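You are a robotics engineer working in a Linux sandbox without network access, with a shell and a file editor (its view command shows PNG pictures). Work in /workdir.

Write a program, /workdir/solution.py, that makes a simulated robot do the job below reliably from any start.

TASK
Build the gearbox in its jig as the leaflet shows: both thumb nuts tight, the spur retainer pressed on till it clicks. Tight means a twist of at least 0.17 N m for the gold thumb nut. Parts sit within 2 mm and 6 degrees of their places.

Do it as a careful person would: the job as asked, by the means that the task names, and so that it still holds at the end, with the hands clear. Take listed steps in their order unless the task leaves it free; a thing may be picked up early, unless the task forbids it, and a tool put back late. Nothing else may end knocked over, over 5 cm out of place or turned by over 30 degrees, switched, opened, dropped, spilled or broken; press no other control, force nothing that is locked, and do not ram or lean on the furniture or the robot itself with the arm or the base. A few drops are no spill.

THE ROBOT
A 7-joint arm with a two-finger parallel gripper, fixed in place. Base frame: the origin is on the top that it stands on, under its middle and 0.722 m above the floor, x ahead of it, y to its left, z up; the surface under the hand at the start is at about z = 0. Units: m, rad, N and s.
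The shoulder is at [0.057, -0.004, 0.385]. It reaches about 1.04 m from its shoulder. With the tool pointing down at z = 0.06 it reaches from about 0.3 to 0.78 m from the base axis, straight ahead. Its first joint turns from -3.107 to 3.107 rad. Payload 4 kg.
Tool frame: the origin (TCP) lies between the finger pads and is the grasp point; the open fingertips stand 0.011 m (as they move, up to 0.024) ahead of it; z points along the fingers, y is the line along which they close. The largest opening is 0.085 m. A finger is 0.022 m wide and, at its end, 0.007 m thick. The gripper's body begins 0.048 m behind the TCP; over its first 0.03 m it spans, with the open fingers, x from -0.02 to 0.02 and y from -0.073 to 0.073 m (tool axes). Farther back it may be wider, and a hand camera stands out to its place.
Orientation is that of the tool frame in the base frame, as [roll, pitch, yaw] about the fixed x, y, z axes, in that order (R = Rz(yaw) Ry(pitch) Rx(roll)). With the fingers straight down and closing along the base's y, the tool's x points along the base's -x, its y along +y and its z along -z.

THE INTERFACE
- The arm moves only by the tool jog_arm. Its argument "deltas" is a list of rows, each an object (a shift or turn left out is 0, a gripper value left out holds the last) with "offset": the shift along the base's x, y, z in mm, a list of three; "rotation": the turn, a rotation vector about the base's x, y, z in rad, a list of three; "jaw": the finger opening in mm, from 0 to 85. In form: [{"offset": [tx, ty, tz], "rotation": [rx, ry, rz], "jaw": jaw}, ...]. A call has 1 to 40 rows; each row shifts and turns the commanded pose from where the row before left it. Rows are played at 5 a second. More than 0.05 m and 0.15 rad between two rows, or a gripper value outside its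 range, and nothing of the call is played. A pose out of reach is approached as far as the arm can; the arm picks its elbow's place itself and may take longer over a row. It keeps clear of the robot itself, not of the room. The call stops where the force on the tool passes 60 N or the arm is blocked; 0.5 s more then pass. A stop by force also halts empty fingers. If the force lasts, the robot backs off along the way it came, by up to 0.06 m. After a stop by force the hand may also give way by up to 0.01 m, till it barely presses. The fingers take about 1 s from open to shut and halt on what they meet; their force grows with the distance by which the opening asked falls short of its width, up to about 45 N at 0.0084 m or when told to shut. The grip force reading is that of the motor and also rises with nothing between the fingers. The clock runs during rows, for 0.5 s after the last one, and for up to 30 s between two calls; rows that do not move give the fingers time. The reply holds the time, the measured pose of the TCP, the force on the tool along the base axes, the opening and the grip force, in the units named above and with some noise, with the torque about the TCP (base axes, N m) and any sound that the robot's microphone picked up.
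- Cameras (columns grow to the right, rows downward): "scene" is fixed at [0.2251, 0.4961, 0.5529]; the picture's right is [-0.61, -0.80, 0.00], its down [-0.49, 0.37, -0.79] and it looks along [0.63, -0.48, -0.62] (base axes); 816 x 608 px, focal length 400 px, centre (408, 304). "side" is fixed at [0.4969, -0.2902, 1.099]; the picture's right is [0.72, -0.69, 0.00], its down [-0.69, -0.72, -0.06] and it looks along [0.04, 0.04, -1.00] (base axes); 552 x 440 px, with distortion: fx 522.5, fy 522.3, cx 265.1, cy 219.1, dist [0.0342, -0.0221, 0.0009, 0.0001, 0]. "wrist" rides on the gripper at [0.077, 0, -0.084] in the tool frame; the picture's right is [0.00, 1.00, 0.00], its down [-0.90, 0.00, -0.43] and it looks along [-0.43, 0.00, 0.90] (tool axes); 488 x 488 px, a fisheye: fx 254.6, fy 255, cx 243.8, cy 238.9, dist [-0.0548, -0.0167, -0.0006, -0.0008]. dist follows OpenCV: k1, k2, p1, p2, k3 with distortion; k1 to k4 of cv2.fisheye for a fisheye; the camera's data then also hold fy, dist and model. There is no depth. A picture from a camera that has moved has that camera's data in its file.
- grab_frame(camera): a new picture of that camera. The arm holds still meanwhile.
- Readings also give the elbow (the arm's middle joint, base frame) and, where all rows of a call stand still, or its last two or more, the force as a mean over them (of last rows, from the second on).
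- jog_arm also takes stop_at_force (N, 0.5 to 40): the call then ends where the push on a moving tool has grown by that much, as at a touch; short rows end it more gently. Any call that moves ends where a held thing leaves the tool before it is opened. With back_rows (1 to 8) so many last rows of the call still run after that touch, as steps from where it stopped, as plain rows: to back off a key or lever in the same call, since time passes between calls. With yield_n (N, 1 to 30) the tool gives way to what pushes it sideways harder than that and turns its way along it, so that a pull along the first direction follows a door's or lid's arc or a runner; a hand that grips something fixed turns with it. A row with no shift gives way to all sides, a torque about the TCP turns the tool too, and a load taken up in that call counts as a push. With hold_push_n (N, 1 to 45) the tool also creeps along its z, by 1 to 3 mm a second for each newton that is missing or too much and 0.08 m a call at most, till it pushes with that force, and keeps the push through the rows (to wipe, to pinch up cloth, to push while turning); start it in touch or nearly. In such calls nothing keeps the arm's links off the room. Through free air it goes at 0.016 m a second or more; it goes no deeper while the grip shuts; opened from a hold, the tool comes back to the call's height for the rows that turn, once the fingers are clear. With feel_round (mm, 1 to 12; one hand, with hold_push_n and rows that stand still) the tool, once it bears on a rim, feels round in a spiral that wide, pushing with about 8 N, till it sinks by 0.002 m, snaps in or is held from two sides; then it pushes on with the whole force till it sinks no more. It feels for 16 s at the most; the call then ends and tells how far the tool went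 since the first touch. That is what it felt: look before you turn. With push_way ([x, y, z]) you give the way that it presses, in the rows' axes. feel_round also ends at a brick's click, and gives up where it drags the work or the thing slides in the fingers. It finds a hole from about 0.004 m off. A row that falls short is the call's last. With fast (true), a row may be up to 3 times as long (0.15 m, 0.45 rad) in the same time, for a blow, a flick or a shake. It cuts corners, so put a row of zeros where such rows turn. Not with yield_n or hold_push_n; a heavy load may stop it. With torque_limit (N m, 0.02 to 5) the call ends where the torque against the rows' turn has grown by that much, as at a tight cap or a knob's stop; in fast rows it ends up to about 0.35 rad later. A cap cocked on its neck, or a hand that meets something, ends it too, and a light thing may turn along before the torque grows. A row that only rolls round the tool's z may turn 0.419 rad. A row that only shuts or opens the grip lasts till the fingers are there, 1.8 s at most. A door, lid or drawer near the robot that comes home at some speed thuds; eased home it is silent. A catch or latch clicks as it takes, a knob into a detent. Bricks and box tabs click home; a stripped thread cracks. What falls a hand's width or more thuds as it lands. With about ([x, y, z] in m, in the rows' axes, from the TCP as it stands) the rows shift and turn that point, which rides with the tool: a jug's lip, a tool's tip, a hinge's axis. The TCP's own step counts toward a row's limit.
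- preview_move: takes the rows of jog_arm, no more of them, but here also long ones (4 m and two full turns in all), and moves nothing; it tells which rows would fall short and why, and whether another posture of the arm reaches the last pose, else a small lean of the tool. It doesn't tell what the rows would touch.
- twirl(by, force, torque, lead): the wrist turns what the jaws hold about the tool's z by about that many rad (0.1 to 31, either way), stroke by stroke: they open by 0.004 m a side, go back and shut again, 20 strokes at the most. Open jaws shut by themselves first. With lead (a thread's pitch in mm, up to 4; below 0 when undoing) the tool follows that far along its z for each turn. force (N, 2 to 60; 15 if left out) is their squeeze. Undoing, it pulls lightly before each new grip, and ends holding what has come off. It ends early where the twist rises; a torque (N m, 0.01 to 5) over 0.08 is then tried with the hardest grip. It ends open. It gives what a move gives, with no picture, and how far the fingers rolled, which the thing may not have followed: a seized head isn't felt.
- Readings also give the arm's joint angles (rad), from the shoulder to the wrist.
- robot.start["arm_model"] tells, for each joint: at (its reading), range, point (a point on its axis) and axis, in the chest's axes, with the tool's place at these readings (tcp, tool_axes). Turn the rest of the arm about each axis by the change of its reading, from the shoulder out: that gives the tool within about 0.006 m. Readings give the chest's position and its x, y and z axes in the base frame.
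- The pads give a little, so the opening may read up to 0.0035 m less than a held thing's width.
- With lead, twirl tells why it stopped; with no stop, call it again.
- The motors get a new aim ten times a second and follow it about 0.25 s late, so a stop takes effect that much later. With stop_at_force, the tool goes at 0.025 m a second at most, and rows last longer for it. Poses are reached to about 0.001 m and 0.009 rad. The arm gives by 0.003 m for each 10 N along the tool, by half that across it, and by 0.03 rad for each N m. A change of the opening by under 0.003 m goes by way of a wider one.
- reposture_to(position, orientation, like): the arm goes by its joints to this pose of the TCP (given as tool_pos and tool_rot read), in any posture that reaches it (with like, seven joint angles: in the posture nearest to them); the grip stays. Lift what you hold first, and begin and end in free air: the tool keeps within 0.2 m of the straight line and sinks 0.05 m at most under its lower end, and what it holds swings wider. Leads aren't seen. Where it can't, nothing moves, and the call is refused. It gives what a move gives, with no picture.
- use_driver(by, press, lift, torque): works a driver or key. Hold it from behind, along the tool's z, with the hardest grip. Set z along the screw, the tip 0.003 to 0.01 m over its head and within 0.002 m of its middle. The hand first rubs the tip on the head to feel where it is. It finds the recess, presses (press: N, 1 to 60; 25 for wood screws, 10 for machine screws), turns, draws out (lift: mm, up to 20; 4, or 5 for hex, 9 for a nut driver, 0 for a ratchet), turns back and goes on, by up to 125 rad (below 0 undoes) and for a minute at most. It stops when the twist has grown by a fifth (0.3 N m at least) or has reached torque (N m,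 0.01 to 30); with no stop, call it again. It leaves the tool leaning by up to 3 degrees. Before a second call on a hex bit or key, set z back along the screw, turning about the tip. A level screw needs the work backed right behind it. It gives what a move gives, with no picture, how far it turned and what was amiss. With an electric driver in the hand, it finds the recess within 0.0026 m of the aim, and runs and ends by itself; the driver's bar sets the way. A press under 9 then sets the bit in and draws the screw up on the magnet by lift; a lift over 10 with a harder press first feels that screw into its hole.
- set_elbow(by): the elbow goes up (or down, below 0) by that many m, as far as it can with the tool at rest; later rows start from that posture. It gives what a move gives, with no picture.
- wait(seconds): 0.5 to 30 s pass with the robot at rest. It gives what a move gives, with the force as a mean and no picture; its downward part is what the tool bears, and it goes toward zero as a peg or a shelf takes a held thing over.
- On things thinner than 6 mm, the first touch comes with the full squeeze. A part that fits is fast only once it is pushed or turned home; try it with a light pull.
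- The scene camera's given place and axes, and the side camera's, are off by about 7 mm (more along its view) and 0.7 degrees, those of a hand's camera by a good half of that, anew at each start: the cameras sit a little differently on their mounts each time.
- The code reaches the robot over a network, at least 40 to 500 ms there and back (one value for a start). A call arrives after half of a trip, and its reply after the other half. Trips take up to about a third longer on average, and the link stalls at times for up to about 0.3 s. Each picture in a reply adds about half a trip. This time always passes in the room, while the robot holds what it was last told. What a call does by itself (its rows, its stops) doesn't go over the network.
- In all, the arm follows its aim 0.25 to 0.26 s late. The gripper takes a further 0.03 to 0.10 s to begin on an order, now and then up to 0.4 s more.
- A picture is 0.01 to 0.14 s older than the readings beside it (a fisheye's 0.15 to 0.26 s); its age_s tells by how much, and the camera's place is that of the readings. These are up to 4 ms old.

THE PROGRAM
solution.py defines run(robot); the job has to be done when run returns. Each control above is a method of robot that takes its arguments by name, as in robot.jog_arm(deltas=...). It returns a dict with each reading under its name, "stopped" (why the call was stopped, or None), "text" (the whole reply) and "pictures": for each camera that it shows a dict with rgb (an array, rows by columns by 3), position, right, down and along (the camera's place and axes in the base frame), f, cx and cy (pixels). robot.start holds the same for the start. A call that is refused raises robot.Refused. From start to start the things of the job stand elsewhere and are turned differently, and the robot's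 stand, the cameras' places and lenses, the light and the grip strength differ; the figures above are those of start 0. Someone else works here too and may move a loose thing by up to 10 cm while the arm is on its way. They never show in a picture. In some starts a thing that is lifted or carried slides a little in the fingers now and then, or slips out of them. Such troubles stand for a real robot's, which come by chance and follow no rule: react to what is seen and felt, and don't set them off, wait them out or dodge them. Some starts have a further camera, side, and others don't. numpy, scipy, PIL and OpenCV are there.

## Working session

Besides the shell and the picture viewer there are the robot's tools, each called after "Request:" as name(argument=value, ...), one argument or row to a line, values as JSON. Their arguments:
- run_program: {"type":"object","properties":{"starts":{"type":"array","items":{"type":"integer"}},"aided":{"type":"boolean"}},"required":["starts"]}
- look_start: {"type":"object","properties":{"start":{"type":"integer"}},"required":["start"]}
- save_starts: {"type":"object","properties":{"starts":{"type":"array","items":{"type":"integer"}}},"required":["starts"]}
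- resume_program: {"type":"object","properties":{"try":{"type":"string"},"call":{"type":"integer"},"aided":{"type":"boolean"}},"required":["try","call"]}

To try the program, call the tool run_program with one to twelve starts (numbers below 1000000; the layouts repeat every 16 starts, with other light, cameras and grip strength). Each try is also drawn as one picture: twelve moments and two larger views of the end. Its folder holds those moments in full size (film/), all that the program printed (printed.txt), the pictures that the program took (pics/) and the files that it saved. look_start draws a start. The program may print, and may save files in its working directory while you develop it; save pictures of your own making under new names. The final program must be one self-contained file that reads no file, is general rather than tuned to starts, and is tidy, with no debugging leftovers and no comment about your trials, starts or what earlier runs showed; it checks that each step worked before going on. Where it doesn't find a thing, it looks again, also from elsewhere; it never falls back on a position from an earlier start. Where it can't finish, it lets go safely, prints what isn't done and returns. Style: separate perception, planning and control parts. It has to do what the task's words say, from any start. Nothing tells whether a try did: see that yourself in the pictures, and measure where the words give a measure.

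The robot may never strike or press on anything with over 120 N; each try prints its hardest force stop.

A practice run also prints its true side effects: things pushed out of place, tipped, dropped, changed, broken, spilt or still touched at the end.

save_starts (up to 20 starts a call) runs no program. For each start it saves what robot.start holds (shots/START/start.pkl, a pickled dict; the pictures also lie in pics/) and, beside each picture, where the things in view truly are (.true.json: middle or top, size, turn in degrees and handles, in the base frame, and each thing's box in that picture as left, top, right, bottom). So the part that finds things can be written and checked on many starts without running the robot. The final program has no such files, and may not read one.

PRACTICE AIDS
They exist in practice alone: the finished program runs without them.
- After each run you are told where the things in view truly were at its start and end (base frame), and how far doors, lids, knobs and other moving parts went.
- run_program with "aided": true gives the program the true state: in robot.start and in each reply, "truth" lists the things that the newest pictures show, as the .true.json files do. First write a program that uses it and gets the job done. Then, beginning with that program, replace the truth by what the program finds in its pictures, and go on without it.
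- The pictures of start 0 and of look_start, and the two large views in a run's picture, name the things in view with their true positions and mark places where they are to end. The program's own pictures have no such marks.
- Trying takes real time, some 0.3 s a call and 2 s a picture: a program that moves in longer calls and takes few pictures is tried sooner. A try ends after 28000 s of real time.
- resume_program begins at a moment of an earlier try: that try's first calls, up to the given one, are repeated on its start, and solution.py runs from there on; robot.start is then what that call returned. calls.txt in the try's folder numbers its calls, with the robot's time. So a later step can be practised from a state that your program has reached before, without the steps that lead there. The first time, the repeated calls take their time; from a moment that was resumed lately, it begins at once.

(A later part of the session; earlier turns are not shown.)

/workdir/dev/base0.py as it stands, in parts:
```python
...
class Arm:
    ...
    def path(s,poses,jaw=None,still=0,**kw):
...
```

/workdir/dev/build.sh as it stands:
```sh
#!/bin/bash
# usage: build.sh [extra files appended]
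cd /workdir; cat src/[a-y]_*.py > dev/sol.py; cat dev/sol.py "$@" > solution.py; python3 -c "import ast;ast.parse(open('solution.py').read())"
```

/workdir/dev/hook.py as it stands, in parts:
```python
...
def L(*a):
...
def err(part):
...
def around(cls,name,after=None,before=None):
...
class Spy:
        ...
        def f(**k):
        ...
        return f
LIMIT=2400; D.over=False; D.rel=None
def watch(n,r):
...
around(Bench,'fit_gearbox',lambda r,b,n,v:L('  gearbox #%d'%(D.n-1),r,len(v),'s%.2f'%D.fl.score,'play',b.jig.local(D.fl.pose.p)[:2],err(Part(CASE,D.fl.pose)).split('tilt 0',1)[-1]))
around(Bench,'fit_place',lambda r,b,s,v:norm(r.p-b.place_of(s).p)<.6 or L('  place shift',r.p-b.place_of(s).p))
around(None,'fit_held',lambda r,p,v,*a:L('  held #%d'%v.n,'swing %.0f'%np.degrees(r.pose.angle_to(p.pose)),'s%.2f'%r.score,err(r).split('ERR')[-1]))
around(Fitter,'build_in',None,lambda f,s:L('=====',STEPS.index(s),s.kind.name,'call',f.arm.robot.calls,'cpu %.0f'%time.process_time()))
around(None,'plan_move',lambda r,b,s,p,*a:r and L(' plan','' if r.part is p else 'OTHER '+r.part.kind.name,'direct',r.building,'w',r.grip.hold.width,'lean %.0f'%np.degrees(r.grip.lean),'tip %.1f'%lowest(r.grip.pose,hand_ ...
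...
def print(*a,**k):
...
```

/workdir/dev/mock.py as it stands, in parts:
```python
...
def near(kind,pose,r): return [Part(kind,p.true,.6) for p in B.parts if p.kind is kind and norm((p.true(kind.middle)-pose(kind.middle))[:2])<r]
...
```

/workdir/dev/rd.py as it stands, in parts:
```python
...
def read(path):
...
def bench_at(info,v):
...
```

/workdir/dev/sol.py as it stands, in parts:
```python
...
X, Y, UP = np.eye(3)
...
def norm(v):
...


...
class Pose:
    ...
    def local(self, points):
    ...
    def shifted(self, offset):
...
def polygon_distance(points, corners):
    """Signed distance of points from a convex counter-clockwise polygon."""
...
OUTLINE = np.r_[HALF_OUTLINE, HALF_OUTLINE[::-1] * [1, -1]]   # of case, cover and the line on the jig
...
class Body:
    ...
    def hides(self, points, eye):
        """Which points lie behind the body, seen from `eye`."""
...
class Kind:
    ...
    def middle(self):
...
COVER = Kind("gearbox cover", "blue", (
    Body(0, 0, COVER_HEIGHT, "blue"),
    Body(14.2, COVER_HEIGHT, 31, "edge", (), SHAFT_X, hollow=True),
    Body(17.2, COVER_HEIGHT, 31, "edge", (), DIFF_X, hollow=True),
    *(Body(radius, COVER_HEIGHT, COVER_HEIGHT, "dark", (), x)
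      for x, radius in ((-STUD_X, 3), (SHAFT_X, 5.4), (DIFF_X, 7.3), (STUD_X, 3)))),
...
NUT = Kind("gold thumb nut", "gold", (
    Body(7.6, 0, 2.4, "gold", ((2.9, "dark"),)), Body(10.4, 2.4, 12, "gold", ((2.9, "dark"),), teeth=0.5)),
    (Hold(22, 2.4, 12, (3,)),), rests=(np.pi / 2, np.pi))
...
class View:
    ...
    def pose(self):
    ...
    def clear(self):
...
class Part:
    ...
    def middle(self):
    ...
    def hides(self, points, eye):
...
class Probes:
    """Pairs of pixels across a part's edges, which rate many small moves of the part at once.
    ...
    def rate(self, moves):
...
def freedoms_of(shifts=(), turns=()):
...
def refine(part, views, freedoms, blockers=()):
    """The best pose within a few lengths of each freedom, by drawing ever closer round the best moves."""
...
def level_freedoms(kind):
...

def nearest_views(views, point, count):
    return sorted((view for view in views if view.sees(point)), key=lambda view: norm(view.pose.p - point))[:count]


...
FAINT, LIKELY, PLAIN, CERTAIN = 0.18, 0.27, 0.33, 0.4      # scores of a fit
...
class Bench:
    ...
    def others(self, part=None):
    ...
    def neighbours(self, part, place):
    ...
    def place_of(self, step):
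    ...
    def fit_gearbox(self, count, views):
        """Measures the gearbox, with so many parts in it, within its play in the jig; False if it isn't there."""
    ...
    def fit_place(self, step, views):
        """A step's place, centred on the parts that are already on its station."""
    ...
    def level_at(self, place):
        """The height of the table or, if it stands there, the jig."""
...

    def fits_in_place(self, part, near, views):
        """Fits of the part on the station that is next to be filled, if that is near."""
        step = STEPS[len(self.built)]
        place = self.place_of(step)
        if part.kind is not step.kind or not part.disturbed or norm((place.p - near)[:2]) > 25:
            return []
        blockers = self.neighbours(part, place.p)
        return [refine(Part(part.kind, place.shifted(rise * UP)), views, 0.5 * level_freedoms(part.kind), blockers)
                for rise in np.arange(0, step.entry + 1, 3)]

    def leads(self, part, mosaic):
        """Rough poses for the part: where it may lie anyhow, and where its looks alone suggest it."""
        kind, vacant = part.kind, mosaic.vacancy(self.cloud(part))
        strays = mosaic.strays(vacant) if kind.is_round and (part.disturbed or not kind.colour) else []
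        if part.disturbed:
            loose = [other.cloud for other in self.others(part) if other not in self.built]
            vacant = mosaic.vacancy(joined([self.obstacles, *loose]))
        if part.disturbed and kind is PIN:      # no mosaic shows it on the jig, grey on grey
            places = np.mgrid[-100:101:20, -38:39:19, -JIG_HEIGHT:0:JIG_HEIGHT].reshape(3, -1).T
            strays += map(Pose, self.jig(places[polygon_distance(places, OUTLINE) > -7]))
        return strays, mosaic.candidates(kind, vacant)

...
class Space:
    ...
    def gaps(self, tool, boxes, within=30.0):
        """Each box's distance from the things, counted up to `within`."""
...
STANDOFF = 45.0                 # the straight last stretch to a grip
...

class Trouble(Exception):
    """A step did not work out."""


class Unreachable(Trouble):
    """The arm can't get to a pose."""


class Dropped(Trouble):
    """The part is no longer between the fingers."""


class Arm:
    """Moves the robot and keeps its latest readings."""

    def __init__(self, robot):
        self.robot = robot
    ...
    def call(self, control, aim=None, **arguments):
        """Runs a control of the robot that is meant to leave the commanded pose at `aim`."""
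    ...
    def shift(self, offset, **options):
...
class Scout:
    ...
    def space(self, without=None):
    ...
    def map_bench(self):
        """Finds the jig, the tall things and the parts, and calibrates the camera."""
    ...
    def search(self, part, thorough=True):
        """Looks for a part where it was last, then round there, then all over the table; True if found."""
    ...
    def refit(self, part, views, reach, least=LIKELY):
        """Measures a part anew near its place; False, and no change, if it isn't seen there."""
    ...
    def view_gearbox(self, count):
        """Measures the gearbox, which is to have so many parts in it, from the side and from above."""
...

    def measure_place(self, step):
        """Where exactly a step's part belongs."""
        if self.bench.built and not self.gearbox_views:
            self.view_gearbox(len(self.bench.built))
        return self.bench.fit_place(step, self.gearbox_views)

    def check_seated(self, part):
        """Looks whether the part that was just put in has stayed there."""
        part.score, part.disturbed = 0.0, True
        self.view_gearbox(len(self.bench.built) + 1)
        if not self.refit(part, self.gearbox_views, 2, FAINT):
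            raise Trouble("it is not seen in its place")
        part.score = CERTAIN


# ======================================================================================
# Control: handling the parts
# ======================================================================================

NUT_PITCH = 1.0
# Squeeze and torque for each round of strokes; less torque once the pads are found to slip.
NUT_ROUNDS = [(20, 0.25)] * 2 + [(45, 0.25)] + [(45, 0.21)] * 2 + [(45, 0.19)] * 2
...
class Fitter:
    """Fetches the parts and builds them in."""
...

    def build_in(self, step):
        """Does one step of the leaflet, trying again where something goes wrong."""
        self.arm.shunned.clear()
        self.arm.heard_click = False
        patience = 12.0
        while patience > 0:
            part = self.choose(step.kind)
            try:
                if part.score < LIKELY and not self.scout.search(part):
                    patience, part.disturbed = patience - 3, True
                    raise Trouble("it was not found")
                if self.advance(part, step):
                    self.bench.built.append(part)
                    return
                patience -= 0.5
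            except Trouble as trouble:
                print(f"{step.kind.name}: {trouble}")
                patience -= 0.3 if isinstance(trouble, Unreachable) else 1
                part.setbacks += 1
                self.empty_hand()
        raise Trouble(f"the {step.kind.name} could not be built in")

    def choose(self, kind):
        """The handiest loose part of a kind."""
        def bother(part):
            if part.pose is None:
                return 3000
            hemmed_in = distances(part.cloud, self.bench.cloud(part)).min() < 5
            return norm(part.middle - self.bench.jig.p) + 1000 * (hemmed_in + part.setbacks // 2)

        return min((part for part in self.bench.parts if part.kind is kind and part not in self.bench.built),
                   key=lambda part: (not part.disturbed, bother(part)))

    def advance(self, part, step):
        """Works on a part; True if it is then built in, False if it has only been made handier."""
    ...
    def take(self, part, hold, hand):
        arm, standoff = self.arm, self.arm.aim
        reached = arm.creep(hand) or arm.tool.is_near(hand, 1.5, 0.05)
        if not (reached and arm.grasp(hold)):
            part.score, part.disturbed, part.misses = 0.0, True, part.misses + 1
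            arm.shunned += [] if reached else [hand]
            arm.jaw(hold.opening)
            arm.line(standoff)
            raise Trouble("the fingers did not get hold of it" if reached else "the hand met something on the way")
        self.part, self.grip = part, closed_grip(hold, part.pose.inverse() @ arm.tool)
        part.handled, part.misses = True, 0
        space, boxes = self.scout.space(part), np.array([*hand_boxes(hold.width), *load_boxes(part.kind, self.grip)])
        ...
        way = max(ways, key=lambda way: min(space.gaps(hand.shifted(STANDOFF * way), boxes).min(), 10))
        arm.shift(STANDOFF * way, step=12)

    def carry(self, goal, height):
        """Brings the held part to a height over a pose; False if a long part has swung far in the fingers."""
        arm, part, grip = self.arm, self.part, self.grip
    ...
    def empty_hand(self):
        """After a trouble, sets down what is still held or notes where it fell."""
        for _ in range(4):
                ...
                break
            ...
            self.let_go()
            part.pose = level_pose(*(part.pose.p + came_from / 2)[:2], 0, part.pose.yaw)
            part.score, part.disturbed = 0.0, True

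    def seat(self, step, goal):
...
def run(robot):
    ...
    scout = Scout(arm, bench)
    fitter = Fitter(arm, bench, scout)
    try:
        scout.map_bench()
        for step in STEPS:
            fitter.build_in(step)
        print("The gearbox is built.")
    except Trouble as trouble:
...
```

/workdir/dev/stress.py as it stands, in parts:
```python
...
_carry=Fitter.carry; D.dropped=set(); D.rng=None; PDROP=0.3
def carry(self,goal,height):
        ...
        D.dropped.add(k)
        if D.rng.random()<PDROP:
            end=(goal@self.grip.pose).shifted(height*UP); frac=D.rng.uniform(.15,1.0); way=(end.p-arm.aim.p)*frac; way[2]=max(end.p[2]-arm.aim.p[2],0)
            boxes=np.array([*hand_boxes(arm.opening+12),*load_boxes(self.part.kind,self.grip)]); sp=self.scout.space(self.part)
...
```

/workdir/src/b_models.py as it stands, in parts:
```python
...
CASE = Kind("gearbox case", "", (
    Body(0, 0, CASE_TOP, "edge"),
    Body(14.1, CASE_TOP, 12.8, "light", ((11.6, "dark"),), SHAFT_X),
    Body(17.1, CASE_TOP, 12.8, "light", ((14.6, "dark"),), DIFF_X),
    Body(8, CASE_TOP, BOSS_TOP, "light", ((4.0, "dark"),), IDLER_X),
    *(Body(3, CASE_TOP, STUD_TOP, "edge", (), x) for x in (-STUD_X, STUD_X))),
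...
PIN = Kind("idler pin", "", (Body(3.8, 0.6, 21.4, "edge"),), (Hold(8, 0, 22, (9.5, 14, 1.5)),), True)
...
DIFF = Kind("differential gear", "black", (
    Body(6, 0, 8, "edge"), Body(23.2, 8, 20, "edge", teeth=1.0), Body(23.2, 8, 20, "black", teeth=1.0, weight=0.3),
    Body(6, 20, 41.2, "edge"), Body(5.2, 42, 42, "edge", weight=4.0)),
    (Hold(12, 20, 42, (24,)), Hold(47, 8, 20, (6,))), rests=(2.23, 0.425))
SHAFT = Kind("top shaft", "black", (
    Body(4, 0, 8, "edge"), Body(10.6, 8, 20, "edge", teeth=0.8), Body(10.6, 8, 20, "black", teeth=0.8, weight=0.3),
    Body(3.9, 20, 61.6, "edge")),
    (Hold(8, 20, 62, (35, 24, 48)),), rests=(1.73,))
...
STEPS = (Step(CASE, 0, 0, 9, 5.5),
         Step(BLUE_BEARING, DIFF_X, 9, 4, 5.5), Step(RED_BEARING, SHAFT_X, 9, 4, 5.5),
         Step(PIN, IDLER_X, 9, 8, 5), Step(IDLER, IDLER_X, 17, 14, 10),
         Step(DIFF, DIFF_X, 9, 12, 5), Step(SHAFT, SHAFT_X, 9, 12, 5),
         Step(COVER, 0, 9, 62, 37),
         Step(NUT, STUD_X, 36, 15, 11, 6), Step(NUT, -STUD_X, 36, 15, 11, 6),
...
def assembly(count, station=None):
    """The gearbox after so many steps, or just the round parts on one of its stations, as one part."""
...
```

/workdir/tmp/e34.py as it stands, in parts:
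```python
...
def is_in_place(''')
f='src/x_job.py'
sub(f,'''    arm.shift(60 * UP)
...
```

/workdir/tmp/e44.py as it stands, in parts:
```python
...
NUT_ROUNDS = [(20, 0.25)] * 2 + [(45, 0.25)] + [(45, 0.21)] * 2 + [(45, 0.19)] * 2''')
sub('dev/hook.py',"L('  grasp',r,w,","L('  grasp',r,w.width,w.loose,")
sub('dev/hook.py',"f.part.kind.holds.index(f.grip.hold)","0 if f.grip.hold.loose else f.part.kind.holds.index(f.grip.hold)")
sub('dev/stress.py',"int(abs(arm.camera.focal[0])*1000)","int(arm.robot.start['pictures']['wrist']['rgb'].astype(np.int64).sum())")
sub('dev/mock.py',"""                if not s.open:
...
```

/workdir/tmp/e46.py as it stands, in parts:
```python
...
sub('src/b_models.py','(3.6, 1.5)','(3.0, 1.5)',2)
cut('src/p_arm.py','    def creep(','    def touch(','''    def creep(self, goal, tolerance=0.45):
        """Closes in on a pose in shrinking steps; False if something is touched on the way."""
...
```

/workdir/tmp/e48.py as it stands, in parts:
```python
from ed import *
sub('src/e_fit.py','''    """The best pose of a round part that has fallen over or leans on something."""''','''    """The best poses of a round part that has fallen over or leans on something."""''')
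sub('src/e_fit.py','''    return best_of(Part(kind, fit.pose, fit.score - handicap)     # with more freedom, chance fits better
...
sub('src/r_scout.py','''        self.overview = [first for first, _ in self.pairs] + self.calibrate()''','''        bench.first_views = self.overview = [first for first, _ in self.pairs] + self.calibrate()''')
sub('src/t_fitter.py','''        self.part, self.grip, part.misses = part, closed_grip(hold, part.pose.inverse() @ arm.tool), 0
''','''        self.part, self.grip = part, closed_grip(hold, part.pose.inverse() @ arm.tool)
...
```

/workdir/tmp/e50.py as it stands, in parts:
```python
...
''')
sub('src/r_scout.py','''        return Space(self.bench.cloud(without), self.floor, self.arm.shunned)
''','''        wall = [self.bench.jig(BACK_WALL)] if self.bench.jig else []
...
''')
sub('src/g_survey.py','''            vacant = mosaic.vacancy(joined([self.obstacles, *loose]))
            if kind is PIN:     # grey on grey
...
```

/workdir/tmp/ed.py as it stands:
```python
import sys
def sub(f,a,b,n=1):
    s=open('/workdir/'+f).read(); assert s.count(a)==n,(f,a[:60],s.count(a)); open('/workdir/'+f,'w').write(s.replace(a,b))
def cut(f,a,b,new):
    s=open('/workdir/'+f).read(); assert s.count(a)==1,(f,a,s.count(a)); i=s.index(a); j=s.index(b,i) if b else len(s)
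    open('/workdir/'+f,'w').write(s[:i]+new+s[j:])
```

View /workdir/tmp/a.png

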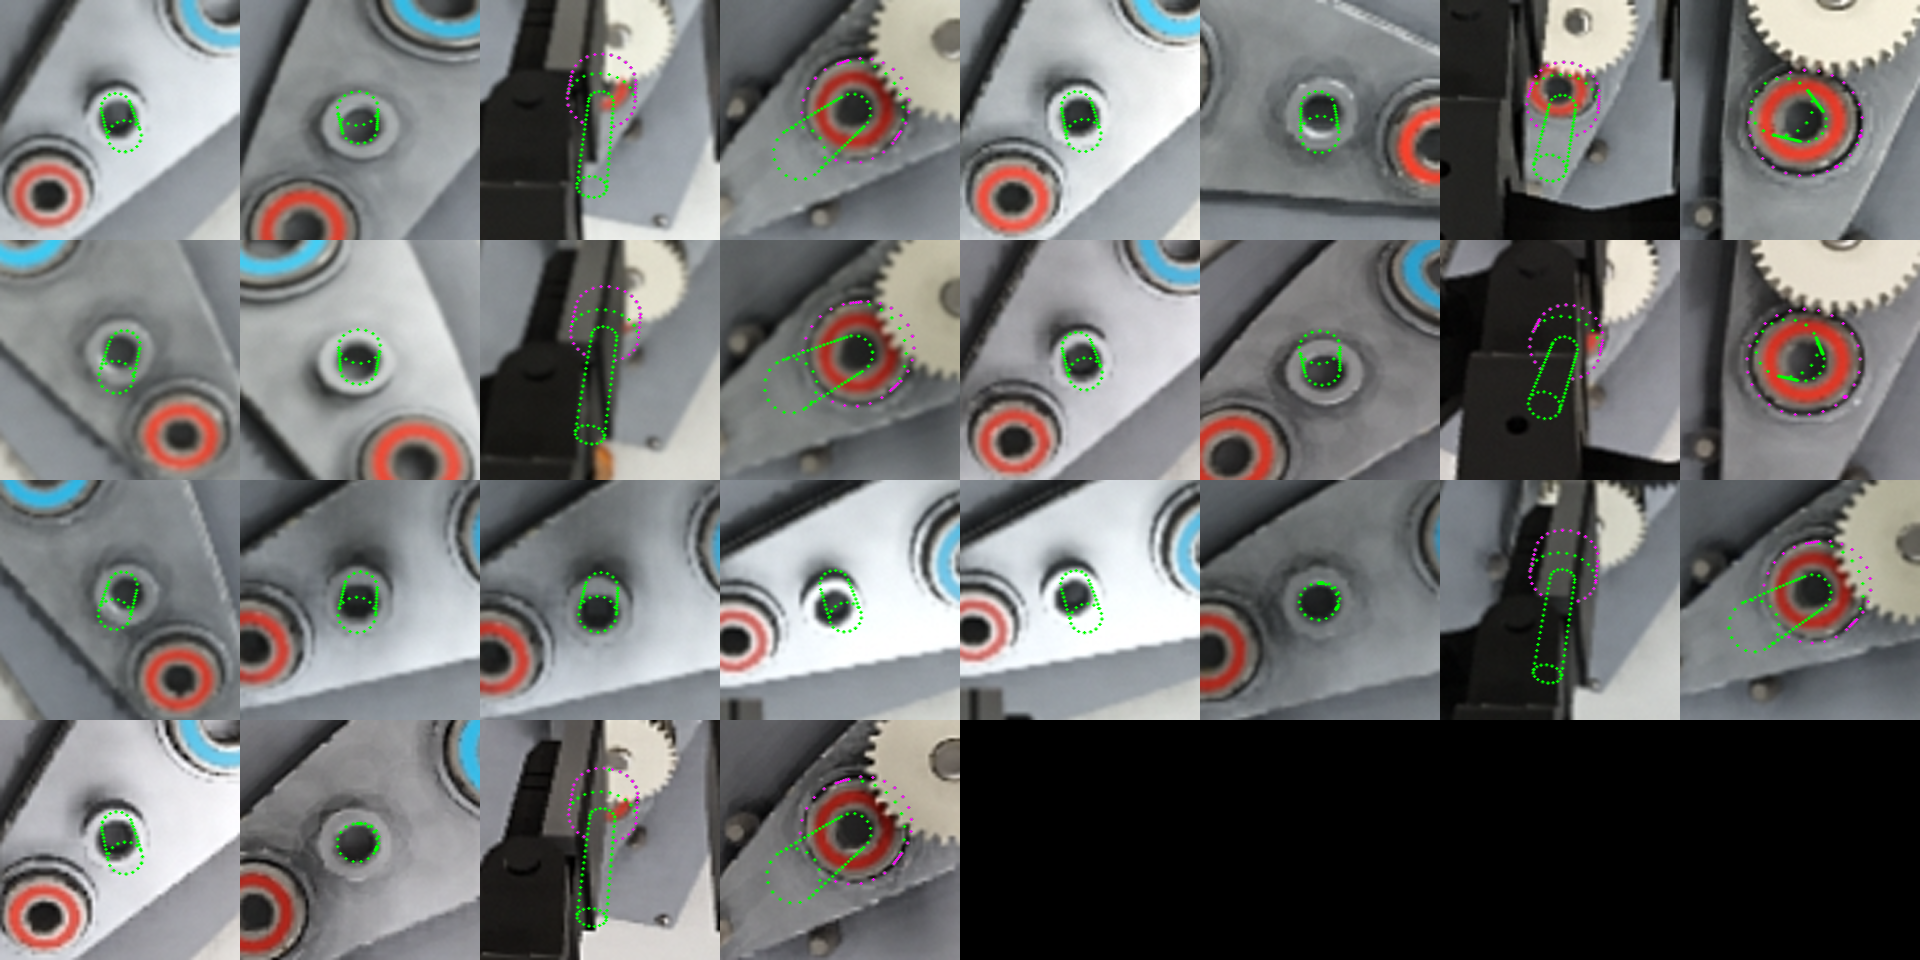

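```bash
cd /workdir; cat > tmp/t75.py <<'EOF'
import sys; sys.path.insert(0,'/workdir/dev')
from rd import *
cv2.setNumThreads(1); import collections
def through(part, below, views):
    bare, covered = (Probes(below, views, freedoms_of([X]), blockers=b) for b in ([], [part]))
    sums = [p.rate(np.zeros((1,1)))[0] * p.total for p in (bare, covered)]
    return (sums[0] - sums[1]) / max(bare.total - covered.total, 1)
P=collections.defaultdict(list); A=collections.defaultdict(list)
for r in sorted(glob.glob('runs/017_start*'))+['runs/018_start%d'%s for s in (65,67,68,69,72,74,77)]:
    info,V=read(r); G=[v for v in V if v.tag.startswith('view_gearbox')]
    for a,b in zip(G,G[1:]):
        if b.n!=a.n+1: continue
        B,_=bench_at(info,b); n=len(B.built)+('check_seated' in b.tag)
        B.built=[Part(s.kind) for s in STEPS[:n]]
        if not B.fit_gearbox(n,[a,b]): continue
        for i,D in ((n-1,P),(n,A)):
            if 0<i<15:
                s=STEPS[i]; p=refine(Part(s.kind,B.place_of(s)),[a,b],.5*level_freedoms(s.kind),B.built[:i])
                D[i].append((p.score,through(p,Part(assembly(i),B.gearbox),[a,b])))
for i in range(1,15):
    p,a=np.array(P[i]),np.array(A[i]); f=lambda x:np.percentile(x,[0,10,90,100])
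    print(i,STEPS[i].kind.name[:8],'through present',f(p[:,1]),'absent',f(a[:,1]),'| diff',f(p[:,0]-p[:,1].clip(0)),f(a[:,0]-a[:,1].clip(0)))
EOF
python3 tmp/t75.py; tail -3 tmp/p0.txt | cut -c1-200
```

```text
1 large bl through present [-0.38 -0.25  0.19  0.35] absent [0.59 0.6  0.71 0.73] | diff [0.05 0.42 0.69 0.7 ] [-0.61 -0.6  -0.49 -0.48]
2 small re through present [-0.17 -0.02  0.37  0.45] absent [-0.51  0.    0.75  0.81] | diff [0.21 0.29 0.68 0.69] [-0.71 -0.63  0.13  0.14]
3 idler pi through present [-0.32 -0.13  0.21  0.25] absent [0.67 0.69 0.77 0.81] | diff [0.33 0.38 0.61 0.62] [-0.3  -0.28 -0.16 -0.13]
4 idler ge through present [0.01 0.02 0.11 0.14] absent [0.3  0.32 0.43 0.44] | diff [0.4  0.42 0.49 0.5 ] [-0.41 -0.4  -0.23 -0.2 ]
5 differen through present [0.02 0.04 0.09 0.1 ] absent [0.41 0.41 0.49 0.51] | diff [0.42 0.43 0.56 0.61] [-0.28 -0.24 -0.19 -0.11]
6 top shaf through present [0.02 0.03 0.09 0.1 ] absent [0.4  0.44 0.58 0.61] | diff [0.36 0.37 0.46 0.56] [-0.31 -0.27  0.    0.09]
7 gearbox  through present [0.12 0.13 0.15 0.16] absent [0.38 0.41 0.46 0.52] | diff [0.24 0.26 0.32 0.36] [-0.4  -0.35 -0.26 -0.25]
8 gold thu through present [-0.2  -0.17  0.22  0.25] absent [-0.09 -0.05  0.19  0.27] | diff [0.14 0.2  0.35 0.43] [-0.22 -0.14  0.05  0.06]
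9 gold thu through present [-0.19 -0.1   0.21  0.24] absent [-0.16 -0.13  0.18  0.36] | diff [0.15 0.18 0.37 0.45] [-0.33 -0.15  0.05  0.08]
10 large bl through present [0.16 0.19 0.33 0.35] absent [-0.14 -0.02  0.44  0.53] | diff [0.24 0.28 0.41 0.46] [-0.33 -0.27  0.15  0.19]
11 small re through present [0.02 0.05 0.37 0.43] absent [-0.1   0.04  0.6   0.64] | diff [0.15 0.17 0.55 0.6 ] [-0.49 -0.45  0.11  0.19]
12 slipper  through present [0.06 0.07 0.13 0.15] absent [0.38 0.44 0.55 0.59] | diff [0.22 0.29 0.39 0.42] [-0.58 -0.54 -0.43 -0.37]
13 yellow s through present [-0.    0.01  0.03  0.04] absent [0.3  0.33 0.41 0.42] | diff [0.49 0.58 0.67 0.67] [-0.43 -0.42 -0.33 -0.31]
14 spur ret through present [-0.03 -0.02  0.07  0.08] absent [0.21 0.26 0.41 0.52] | diff [0.31 0.37 0.51 0.55] [-0.52 -0.41 -0.26 -0.21]
OK   98 19 step 14 spur retainer t180 at [-230. -126.   -5.] dir -169 r317 >180 l40/40 sw-0.0/-0.0 R111 | >90 l60/30 sw-0.7/0.8 R221 | >0 l30/60 sw-0.9/-0.0 R122 | >0 l0/0 sw-0.0/-0.0 R111 20s
OK   135 25 step 8 gold thumb nut t180 at [90. 62. -7.] dir 149 r341 pinch22>180 l0/0 sw-0.0/-0.0 R111 | >90 l60/30 sw0.8/-0.6 R231 | >0 l30/60 sw0.7/-0.6 R132 | >0 l0/0 sw-0.0/-0.0 R122 15s
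done 150
```

```bash
cd /workdir/tmp; cat > e51.py <<'EOF'
from ed import *
sub('src/e_fit.py','''def nearest_views(''','''def showing_through(part, below, views):
    """How well those edges of a thing below the part show that it ought to hide."""
    bare, covered = (Probes(below, views, freedoms_of([X]), blockers=blockers) for blockers in ([], [part]))
    hidden = bare.rate([[0]]) * bare.total - covered.rate([[0]]) * covered.total
    return hidden[0] / max(bare.total - covered.total, 5)


def nearest_views(''')
cut('src/g_survey.py','    def fits_in_place(self','    def leads(','''    def fit_on_station(self, part, pose, count, views):
        """A fit of the part as it follows on so many others in the gearbox; a score of 0 if these show through it."""
        fit = refine(Part(part.kind, pose), views, 0.5 * level_freedoms(part.kind), self.neighbours(part, pose.p))
        if count and showing_through(fit, Part(assembly(count), self.gearbox), views) > fit.score:
            fit.score = 0.0
        return fit

    def fits_in_place(self, part, near, views):
        """Fits of the part on the station that is next to be filled, if that is near."""
        step = STEPS[len(self.built)]
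        place = self.place_of(step)
        if part.kind is not step.kind or not part.disturbed or norm((place.p - near)[:2]) > 25:
            return []
        return [self.fit_on_station(part, place.shifted(rise * UP), len(self.built), views)
                for rise in np.arange(0, step.entry + 1, 3)]

    def is_buried(self):
        """Whether the loose cover lies on the gearbox."""
        return any(polygon_distance(self.jig.local(part.cloud), OUTLINE).min() < 0
                   for part in self.others() if part.kind is COVER and part not in self.built)

    def review_built(self, views):
        """Counts the parts as loose again from the first one on that is gone from its station."""
        for count in range(len(self.built) - 1, 0, -1):
            part = self.built[count]
            hidden = any(other.score and other.hides(part.middle[None], part.middle + 1000 * UP)
                         for other in self.others(part) if other not in self.built[:count])
            if not (hidden or part.kind is NUT or self.fit_on_station(part, part.pose, count, views).score > LIKELY):
                part.score = 0.0
                del self.built[count:]

''')
cut('src/r_scout.py','    def measure_place(self',None,'''    def measure_place(self, step):
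        """Where exactly a step's part belongs, provided that the earlier steps still hold."""
        bench, count = self.bench, STEPS.index(step)
        if count and not self.gearbox_views and not bench.is_buried():
            self.view_gearbox(count)
            bench.review_built(self.gearbox_views)
            if len(bench.built) < count:
                raise Trouble(f"the {STEPS[len(bench.built)].kind.name} has come out of its place")
        return bench.fit_place(step, self.gearbox_views)

    def check_seated(self, part):
        """Looks whether the part that was just put in has stayed there."""
        part.score, part.disturbed, count = 0.0, True, len(self.bench.built)
        self.view_gearbox(count + 1)
        if not (self.refit(part, self.gearbox_views, 2, FAINT)
                and self.bench.fit_on_station(part, part.pose, count, self.gearbox_views).score):
            raise Trouble("it is not seen in its place")
        part.score = CERTAIN


''')
cut('src/p_arm.py','class Trouble(','class Dropped(','''class Trouble(Exception):
    """A step did not work out."""
    cost = 1.0      # in patience


class Unreachable(Trouble):
    """The arm can't get to a pose."""
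    cost = 0.3


class Lost(Trouble):
    """A part is nowhere to be seen."""
    cost = 4.0


''')
cut('src/t_fitter.py','    def build_in(self','    def choose(','''    def build(self):
        """Does the steps of the leaflet, trying again where something goes wrong."""
        patience = dict.fromkeys(STEPS, 12.0)
        while len(self.bench.built) < len(STEPS):
            step = STEPS[len(self.bench.built)]
            if patience[step] <= 0:
                raise Trouble(f"the {step.kind.name} could not be built in")
            patience[step] -= self.attempt(step)

    def attempt(self, step):
        """One go at a step; gives how much patience it has cost."""
        part = self.choose(step.kind)
        try:
            if part.score < LIKELY and not self.scout.search(part):
                part.disturbed = True
                raise Lost("it was not found")
            if self.advance(part, step):
                self.bench.built.append(part)
                self.arm.shunned.clear()
                self.arm.heard_click = False
            return 0.5
        except Trouble as trouble:
            print(f"{step.kind.name}: {trouble}")
            part.setbacks += 1
            self.empty_hand()
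            return trouble.cost

''')
sub('src/t_fitter.py','''        arm.shift(STANDOFF * way, step=12)
''','''        arm.shift(STANDOFF * way, step=12)
        if space.gaps(arm.aim, boxes).min() < 1:        # it is still threaded on a shaft
            arm.shift(STANDOFF * UP, step=12)
''')
sub('src/t_fitter.py','''part.pose.yaw)
            part.score, part.disturbed = 0.0, True
''','''part.pose.yaw)
            part.score, part.disturbed, self.scout.gearbox_views = 0.0, True, []
''')
sub('src/x_job.py','''    fitter = Fitter(arm, bench, scout)
    try:
        scout.map_bench()
        for step in STEPS:
            fitter.build_in(step)
''','''    fitter = Fitter(arm, bench, scout)
    try:
        scout.map_bench()
        fitter.build()
''')
sub('dev/hook.py',"around(Fitter,'build_in',None,lambda f,s:L(","D.step=None\naround(Fitter,'attempt',None,lambda f,s:D.step is s or setattr(D,'step',s) or L(")
sub('dev/hook.py',"around(Bench,'fit_place',","around(None,'showing_through',lambda r,p,*a:r<p.score-.15 or L('  through %.2f'%r,err(p)))\naround(Bench,'fit_place',")
EOF
python3 e51.py; cd ..; dev/build.sh dev/hook.py; cat dev/mock.py; awk 'length>120' dev/sol.py
```

```text
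# kinematic mock: python3 dev/mock.py [drop probability] [seed] [layouts...]
import sys; sys.path.insert(0,'/workdir/dev')
from data import *
import sol
from scipy.spatial import Delaunay
W=pickle.load(open('/workdir/tmp/worlds.pkl','rb'))
PD=float(sys.argv[1]) if len(sys.argv)>1 else 0; rng=np.random.default_rng(int(sys.argv[2]) if len(sys.argv)>2 else 0)
class Robot:
    class Refused(Exception): pass
    def __init__(s,start): s.start=start; s.tool=None; s.open=85.; s.held=None; s.t=0; s.roll=0; s.hold=None; s.log=[]; s.n=0
    def reply(s,stopped=None,text=''):
        q=posture(s.tool); s.q=s.q if q is None else q; s.n+=1
        if q is None: s.log.append('NOPOSTURE')
        return dict(tool_pos=s.tool.p/1000,tool_rot=Rotation.from_matrix(s.tool.R).as_euler('xyz'),force=[0,0,0],opening=s.open/1000,stopped=stopped,text=text or stopped or '',**{'joint angles':s.q})
    def wait(s,seconds): return s.reply()
    def grab_frame(s,camera): return s.start
    def twirl(s,**k):
        s.roll+=1; s.open=32; s.tool=s.tool.turned(.3*UP,s.tool.p) if posture(s.tool.turned(.3*UP,s.tool.p)) is not None else s.tool
        n=min((p for p in B.parts if p.kind is NUT),key=lambda p:norm(p.true.p-s.tool.p)); n.true=Pose(at_height(n.true.p,max(48,n.true.p[2]-2)),n.true.R)
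        return s.reply(None,'stopped: rose to the torque' if s.roll%3==0 else '')
    def reposture_to(s,position,orientation,like):
        old=s.tool; s.tool=Pose(np.array(position)*1000,Rotation.from_euler('xyz',orientation).as_matrix())
        if s.held and rng.random()<PD:
            p=s.held[0]; k=p.kind; tilt=rng.choice([0,*k.rests]) if k.is_round else 0
            for i in range(200):
                c=old.p+(s.tool.p-old.p)*rng.random()+rng.normal(size=3)*(15+i/3); on=polygon_distance(B.jig.local(c),JIG_PLATE)<0
                f=resting(k,at_height(c,12*on),rng.random()*6.28,tilt)
                if distances(f.cloud[f.cloud[:,2]>12*on+3],B.cloud(p)).min()>2.5: break
            p.true=f.pose; s.held=None; s.open=0; s.log.append('DROP %s t%.0f %s'%(k.name,np.degrees(tilt),B.jig.local(c)[:2].round())); return s.reply('the held thing left the tool')
        return s.reply()
    def jog_arm(s,deltas,stop_at_force=None,hold_push_n=None,**k):
        assert 1<=len(deltas)<=40
        for d in deltas:
            assert norm(d.get('offset',[0]*3))<=50 and norm(d.get('rotation',[0]*3))<=.15
            s.tool=Pose(s.tool.p+d.get('offset',0),rot(d.get('rotation',[0,0,0]))@s.tool.R)
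            if 'jaw' in d:
                if s.held:
                    p=s.held[0]; p.true=s.tool@s.held[1]; s.held=None
                    if p.kind.reversible and p.true.tilt>3: p.true=p.true@overturned(p.kind)
                s.open=d['jaw']
                if not s.open and s.hold is not None and s.hold.loose:
                    p=min((p for p in B.parts if p not in B.built),key=lambda p:norm(p.true(p.kind.middle)-s.tool(20*UP))); s.held=(p,s.tool.inverse()@p.true); s.open=s.hold.width; s.log.append('PINCH '+p.kind.name)
                elif not s.open:
                    for p in B.parts:
                        for h in p.kind.holds:
                            g=Grip(h,p.true.inverse()@s.tool)
                            if p not in B.built and contact_length(g)>2 and abs(g.pose.local(h.x*X)[1])<2 and abs(A.opening-h.width-10)<2: s.held=(p,s.tool.inverse()@p.true); s.open=h.width; g.lean>.01 and s.log.append('%s lean%.0f/%.0f w%d'%(p.kind.name,np.degrees(g.lean),180-np.degrees(s.tool.tilt),h.width))
            if s.held and stop_at_force:
                p=s.held[0]; P=s.tool@s.held[1]; st=STEPS[len(B.built)]
                floor=12+st.z+st.proud if norm((P.p-B.place_of(st).p)[:2])<3 else 0
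                low=P(p.kind.cloud)[:,2].min()
                if low<floor: s.tool=s.tool.shifted((floor-low)*UP); return s.reply('touch')
            elif stop_at_force and s.open<16:
                p=min((p for p in B.parts if p not in B.built),key=lambda p:norm(p.true.p-s.tool.p)); st=STEPS[len(B.built)]; tip=s.tool(tip_reach(s.open)*UP)
                floor=12+st.z+p.kind.height
                if st.proud and tip[2]<floor: s.tool=s.tool.shifted((floor-tip[2])*UP); p.true=Pose(at_height(p.true.p,12+st.z),p.true.R); return s.reply('touch')
        return s.reply(None,'click' if hold_push_n else '')
def near(kind,pose,r): return [Part(kind,p.true,.6) for p in B.parts if p.kind is kind and norm((p.true(kind.middle)-pose(kind.middle))[:2])<r]
sol.fit_level=lambda part,v,r,b=():([Part(part.kind,part.pose.shifted(at_height(f.middle-part.middle,0)),.6) for f in near(part.kind,part.pose,r)] or [Part(part.kind,part.pose)])[0]
sol.fit_held=lambda p,v,*a:p
sol.fit_anew=sol.fit_level
def fg(s,n,v):
    for part,step in zip(s.built,STEPS): part.pose=s.place_of(step)
    return True
Bench.fit_gearbox=fg
Bench.fit_place=lambda s,st,v:s.place_of(st)
sol.prominence=lambda p,v:p.score
sol.fit_askew=lambda p,*a:p
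sol.Mosaic=lambda *a:None
Bench.best_fit=lambda s,p,g,v,r:(near(p.kind,g.pose,r) or [Part(p.kind,g.pose)])[0]
Bench.sightings=lambda s,p,m,v:[Part(p.kind,p.true,.5)]
sol.print=lambda *a:R.log.append('!! '+a[0]) if 'slipped' not in a[0] else 0
def mapb(self):
    global B,A; B=self.bench; A=self.arm; B.obstacles=w['ob']; B.fixtures=w['fx']; B.gearbox=B.jig=jig=Pose(*w['jig']); self.floor=0
    B.parts=[Part(KINDS[n],Pose(p,R),.5) for n,p,R in w['parts']]; self.overview=[1]; self.surveyed=[jig.p]
    for p in B.parts: p.true=p.pose
    g=Chart(jig.p,500,12).xy.reshape(-1,2); B.bare_table=at_height(g[Delaunay(np.array([p.pose.p[:2] for p in B.parts]+[[0,0]])).find_simplex(g)>=0],0)
    R.tool=Pose(jig.p+180*UP,attitude(bearing_of(jig.p-SHOULDER))); A.call('wait',seconds=1)
_g=Arm.grasp
def gr(a,h):
    R.hold=h; r=_g(a,h); R.hold=None; return r
Arm.grasp=gr
Scout.map_bench=mapb; Scout.map_heights=lambda *a:0
for s,w in W.items():
    if sys.argv[3:] and str(s) not in sys.argv[3:]: continue
    R=Robot(pickle.load(open('/workdir/shots/0/start.pkl','rb'))); t0=time.time(); sol.run(R)
    print(s,'%.0fs %d calls'%(time.time()-t0,R.n),' | '.join(R.log),flush=True)
```

```bash
cd /workdir; (python3 tmp/t57b.py 0 150 > tmp/p1.txt 2>&1 &); cat tmp/t56.py
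```

```text
# survey test over logged runs: python3 tmp/t56.py half
import sys; sys.path.insert(0,'/workdir/dev')
from rd import *
import sol
cv2.setNumThreads(1)
R=sorted(glob.glob('runs/01[2456789]_start*')+glob.glob('runs/02*_start*'),reverse=True)
if len(sys.argv)>2: R=[r for r in R if any(r.startswith('runs/'+a) for a in sys.argv[2:])]
for r in R[int(sys.argv[1])::2]:
    info,V=read(r); jig=Pose(*info['jig']); t0=time.time()
    nc=max(v.n for v in V if v.tag.startswith('calib')); S=[v for v in V[:nc] if v.tag.startswith(('stereo','map_h'))][::2]+[v for v in V if v.tag.startswith('calib')]
    TT=[t for v in S for t in v.rec['truth'] or []]
    if not TT: continue
    B=Bench((COVER,SPUR,SLIPPER,BLUE_BEARING,BLUE_BEARING,RED_BEARING,RED_BEARING,RETAINER,NUT,NUT,DIFF,SHAFT,CASE,IDLER,PIN))
    B.jig=B.gearbox=jig; B.obstacles=info["ob"]; M=Mosaic(S,B.obstacles,jig.p,540); rack=find_rack(M,S,jig); B.fixtures=joined([rack,jig(JIG_CLOUD)]); o=[]
    for part in B.parts:
        kind=part.kind; T=[np.array(t['centre'])*1000 for t in TT if t['name']==kind.name] or [np.zeros(3)]
        F=B.sightings(part,M,S); ok=[min(norm((f.pose(kind.height/2*UP)-c)[:2]) for c in T)<12 for f in F]
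        if F: part.pose=F[0].pose
        if not F or not ok[0] or F[0].score<.27 or any(f.score>F[0].score-.1 for f,k in zip(F,ok) if not k):
            o.append(kind.name.split()[-2][:3]+kind.name.split()[-1][:2]+' '+' '.join('%d%s%s'%(f.score*100,'t' if f.pose.tilt>.01 else '','' if k else 'x') for f,k in zip(F[:3],ok)))
    print(r[5:],'rack',jig.local(rack.mean(0))[:2].round() if len(rack) else None,'|'.join(o),'%.0fs'%(time.time()-t0),flush=True)
```

```bash
cd /workdir/tmp; cat > e52.py <<'EOF'
from ed import *
sub('src/t_fitter.py','''        if space.gaps(arm.aim, boxes).min() < 1:        # it is still threaded on a shaft
''','''        if self.bench.level_at(part.middle) and space.gaps(arm.aim, boxes).min() < 1:     # still on a shaft
''')
sub('dev/mock.py','''sol.prominence=''','''Bench.fit_on_station=lambda s,p,pose,*a:(near(p.kind,pose,3) or [Part(p.kind,pose)])[0]
sol.prominence=''')
EOF
python3 e52.py; cd ..; dev/build.sh dev/hook.py; timeout 560 python3 dev/mock.py 0.08 3 0 2 9 13 2>&1 | cut -c1-600
```

```text
0 32s 471 calls differential gear lean10/10 w12 | top shaft lean20/20 w8 | gold thumb nut lean55/55 w22 | DROP small red bearing t0 [-280.  -77.] | DROP small red bearing t90 [-110.   -3.] | small red bearing lean60/31 w22 | yellow spur gear lean10/10 w53 | !! The gearbox is built.
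2 42s 566 calls differential gear lean30/30 w12 | top shaft lean10/10 w8 | DROP gold thumb nut t90 [-26. -81.] | gold thumb nut lean80/14 w22 | gold thumb nut lean10/10 w22 | gold thumb nut lean60/30 w22 | DROP small red bearing t0 [-39. -83.] | slipper plate lean50/50 w38 | DROP spur retainer t90 [ -85. -156.] | spur retainer lean60/30 w16 | !! The gearbox is built.
9 36s 429 calls idler pin lean10/10 w8 | idler gear lean30/30 w31 | differential gear lean10/10 w12 | top shaft lean100/21 w8 | top shaft lean40/59 w8 | gold thumb nut lean30/30 w22 | large blue bearing lean20/20 w28 | slipper plate lean20/20 w38 | yellow spur gear lean10/10 w53 | !! The gearbox is built.
13 45s 542 calls idler gear lean10/10 w31 | differential gear lean20/20 w12 | gold thumb nut lean20/20 w22 | DROP gold thumb nut t90 [106.  -5.] | gold thumb nut lean80/31 w22 | gold thumb nut lean65/25 w22 | DROP spur retainer t180 [-188.   72.] | spur retainer lean120/60 w16 | spur retainer lean30/60 w16 | !! The gearbox is built.
```

```bash
cd /workdir; timeout 570 python3 tmp/t56.py 0 017 018 2>&1 | cut -c1-200; cut -c1-200 tmp/p1.txt
```

```text
018_start79 rack [199. 127.]  81s
018_start76 rack [199. 126.] idlpi 26 14x 14x 68s
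018_start73 rack [198. 127.] difge 26 15tx 62s
018_start70 rack [199. 127.] difge 25 11tx|idlpi 26 26 25 63s
018_start68 rack [198. 128.] blube 23 62s
018_start66 rack [205. 126.] slipl 37 33tx 17x|difge 24 14tx 13tx 69s
017_start63 rack [198. 126.]  60s
017_start60 rack [200. 126.] idlpi 26 26 11x 55s
OK   7 13 step 9 gold thumb nut t180 at [230. -93.  -7.] dir 88 r146 >180 l40/40 sw0.2/-0.2 R131 | >90 l60/30 sw0.7/-0.6 R231 | >0 l30/60 sw0.6/-0.0 R123 | >0 l0/0 sw-0.0/-0.0 R111 15s
OK   41 31 step 14 spur retainer t180 at [-118.  -94.   -5.] dir -131 r367 >180 l40/40 sw-0.3/-0.2 R111 | >90 l60/30 sw-0.7/0.9 R231 | >0 l30/60 sw-0.9/-0.0 R122 | >0 l0/0 sw-0.0/-0.0 R111 23s
OK   45 6 step 8 gold thumb nut t180 at [105.  13.   5.] dir 17 r614 pinch22>180 l0/0 sw-0.0/-0.0 R132 | >90 l60/30 sw1.4/0.8 R121 | >0 l30/60 sw-0.9/-0.0 R132 | >0 l0/0 sw-0.0/-0.0 R111 25s
OK   88 27 step 3 idler pin t90 at [97. 14.  4.] dir 107 r698 other>0 l15/30 sw-0.3/0.4 R131 | pinch22>90 l0/0 sw-0.0/-0.0 R121 | >0 l40/50 sw-0.9/0.5 R121 | >0 l0/0 sw-0.0/-0.0 R121 49s
OK   92 25 step 9 gold thumb nut t180 at [ 168. -104.   -7.] dir 103 r159 >180 l40/40 sw-0.5/-0.5 R121 | >90 l60/30 sw0.7/-0.6 R221 | >0 l30/60 sw0.6/-0.9 R132 | >0 l0/0 sw-0.0/-0.0 R111 16s
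OK   98 19 step 14 spur retainer t180 at [-230. -126.   -5.] dir -169 r317 >180 l40/40 sw-0.0/-0.0 R111 | >90 l60/30 sw-0.7/0.8 R221 | >0 l30/60 sw-0.9/-0.0 R122 | >0 l0/0 sw-0.0/-0.0 R111 18s
OK   135 25 step 8 gold thumb nut t180 at [90. 62. -7.] dir 149 r341 pinch22>180 l0/0 sw-0.0/-0.0 R111 | >90 l60/30 sw0.8/-0.6 R231 | >0 l30/60 sw0.7/-0.6 R132 | >0 l0/0 sw-0.0/-0.0 R122 15s
```

```bash
cd /workdir/tmp; cat > e53.py <<'EOF'
from ed import *
sub('dev/stress.py','''        if D.rng.random()<PDROP:
''','''        if D.rng.random()<{PIN:.6,COVER:.5,SHAFT:.3,DIFF:.3,CASE:.2}.get(self.part.kind,.12):
            if D.rng.random()<.4:
                _carry(self,goal,height); arm.held_width=0.0; o=D.rng.normal(size=3)*[2,2,0]; arm.shift(o)
                arm.call('jog_arm',None,deltas=[{'jaw':float(min(arm.opening+12,85))},{}]); L('!! FORCED DROP',self.part.kind.name,'hover',o); raise Dropped('forced')
''')
sub('dev/hook.py','LIMIT=2400','LIMIT=2600')
EOF
python3 e53.py; cd ..; dev/build.sh dev/hook.py dev/stress.py; pkill -f t57b
```

```text
(no output)
```

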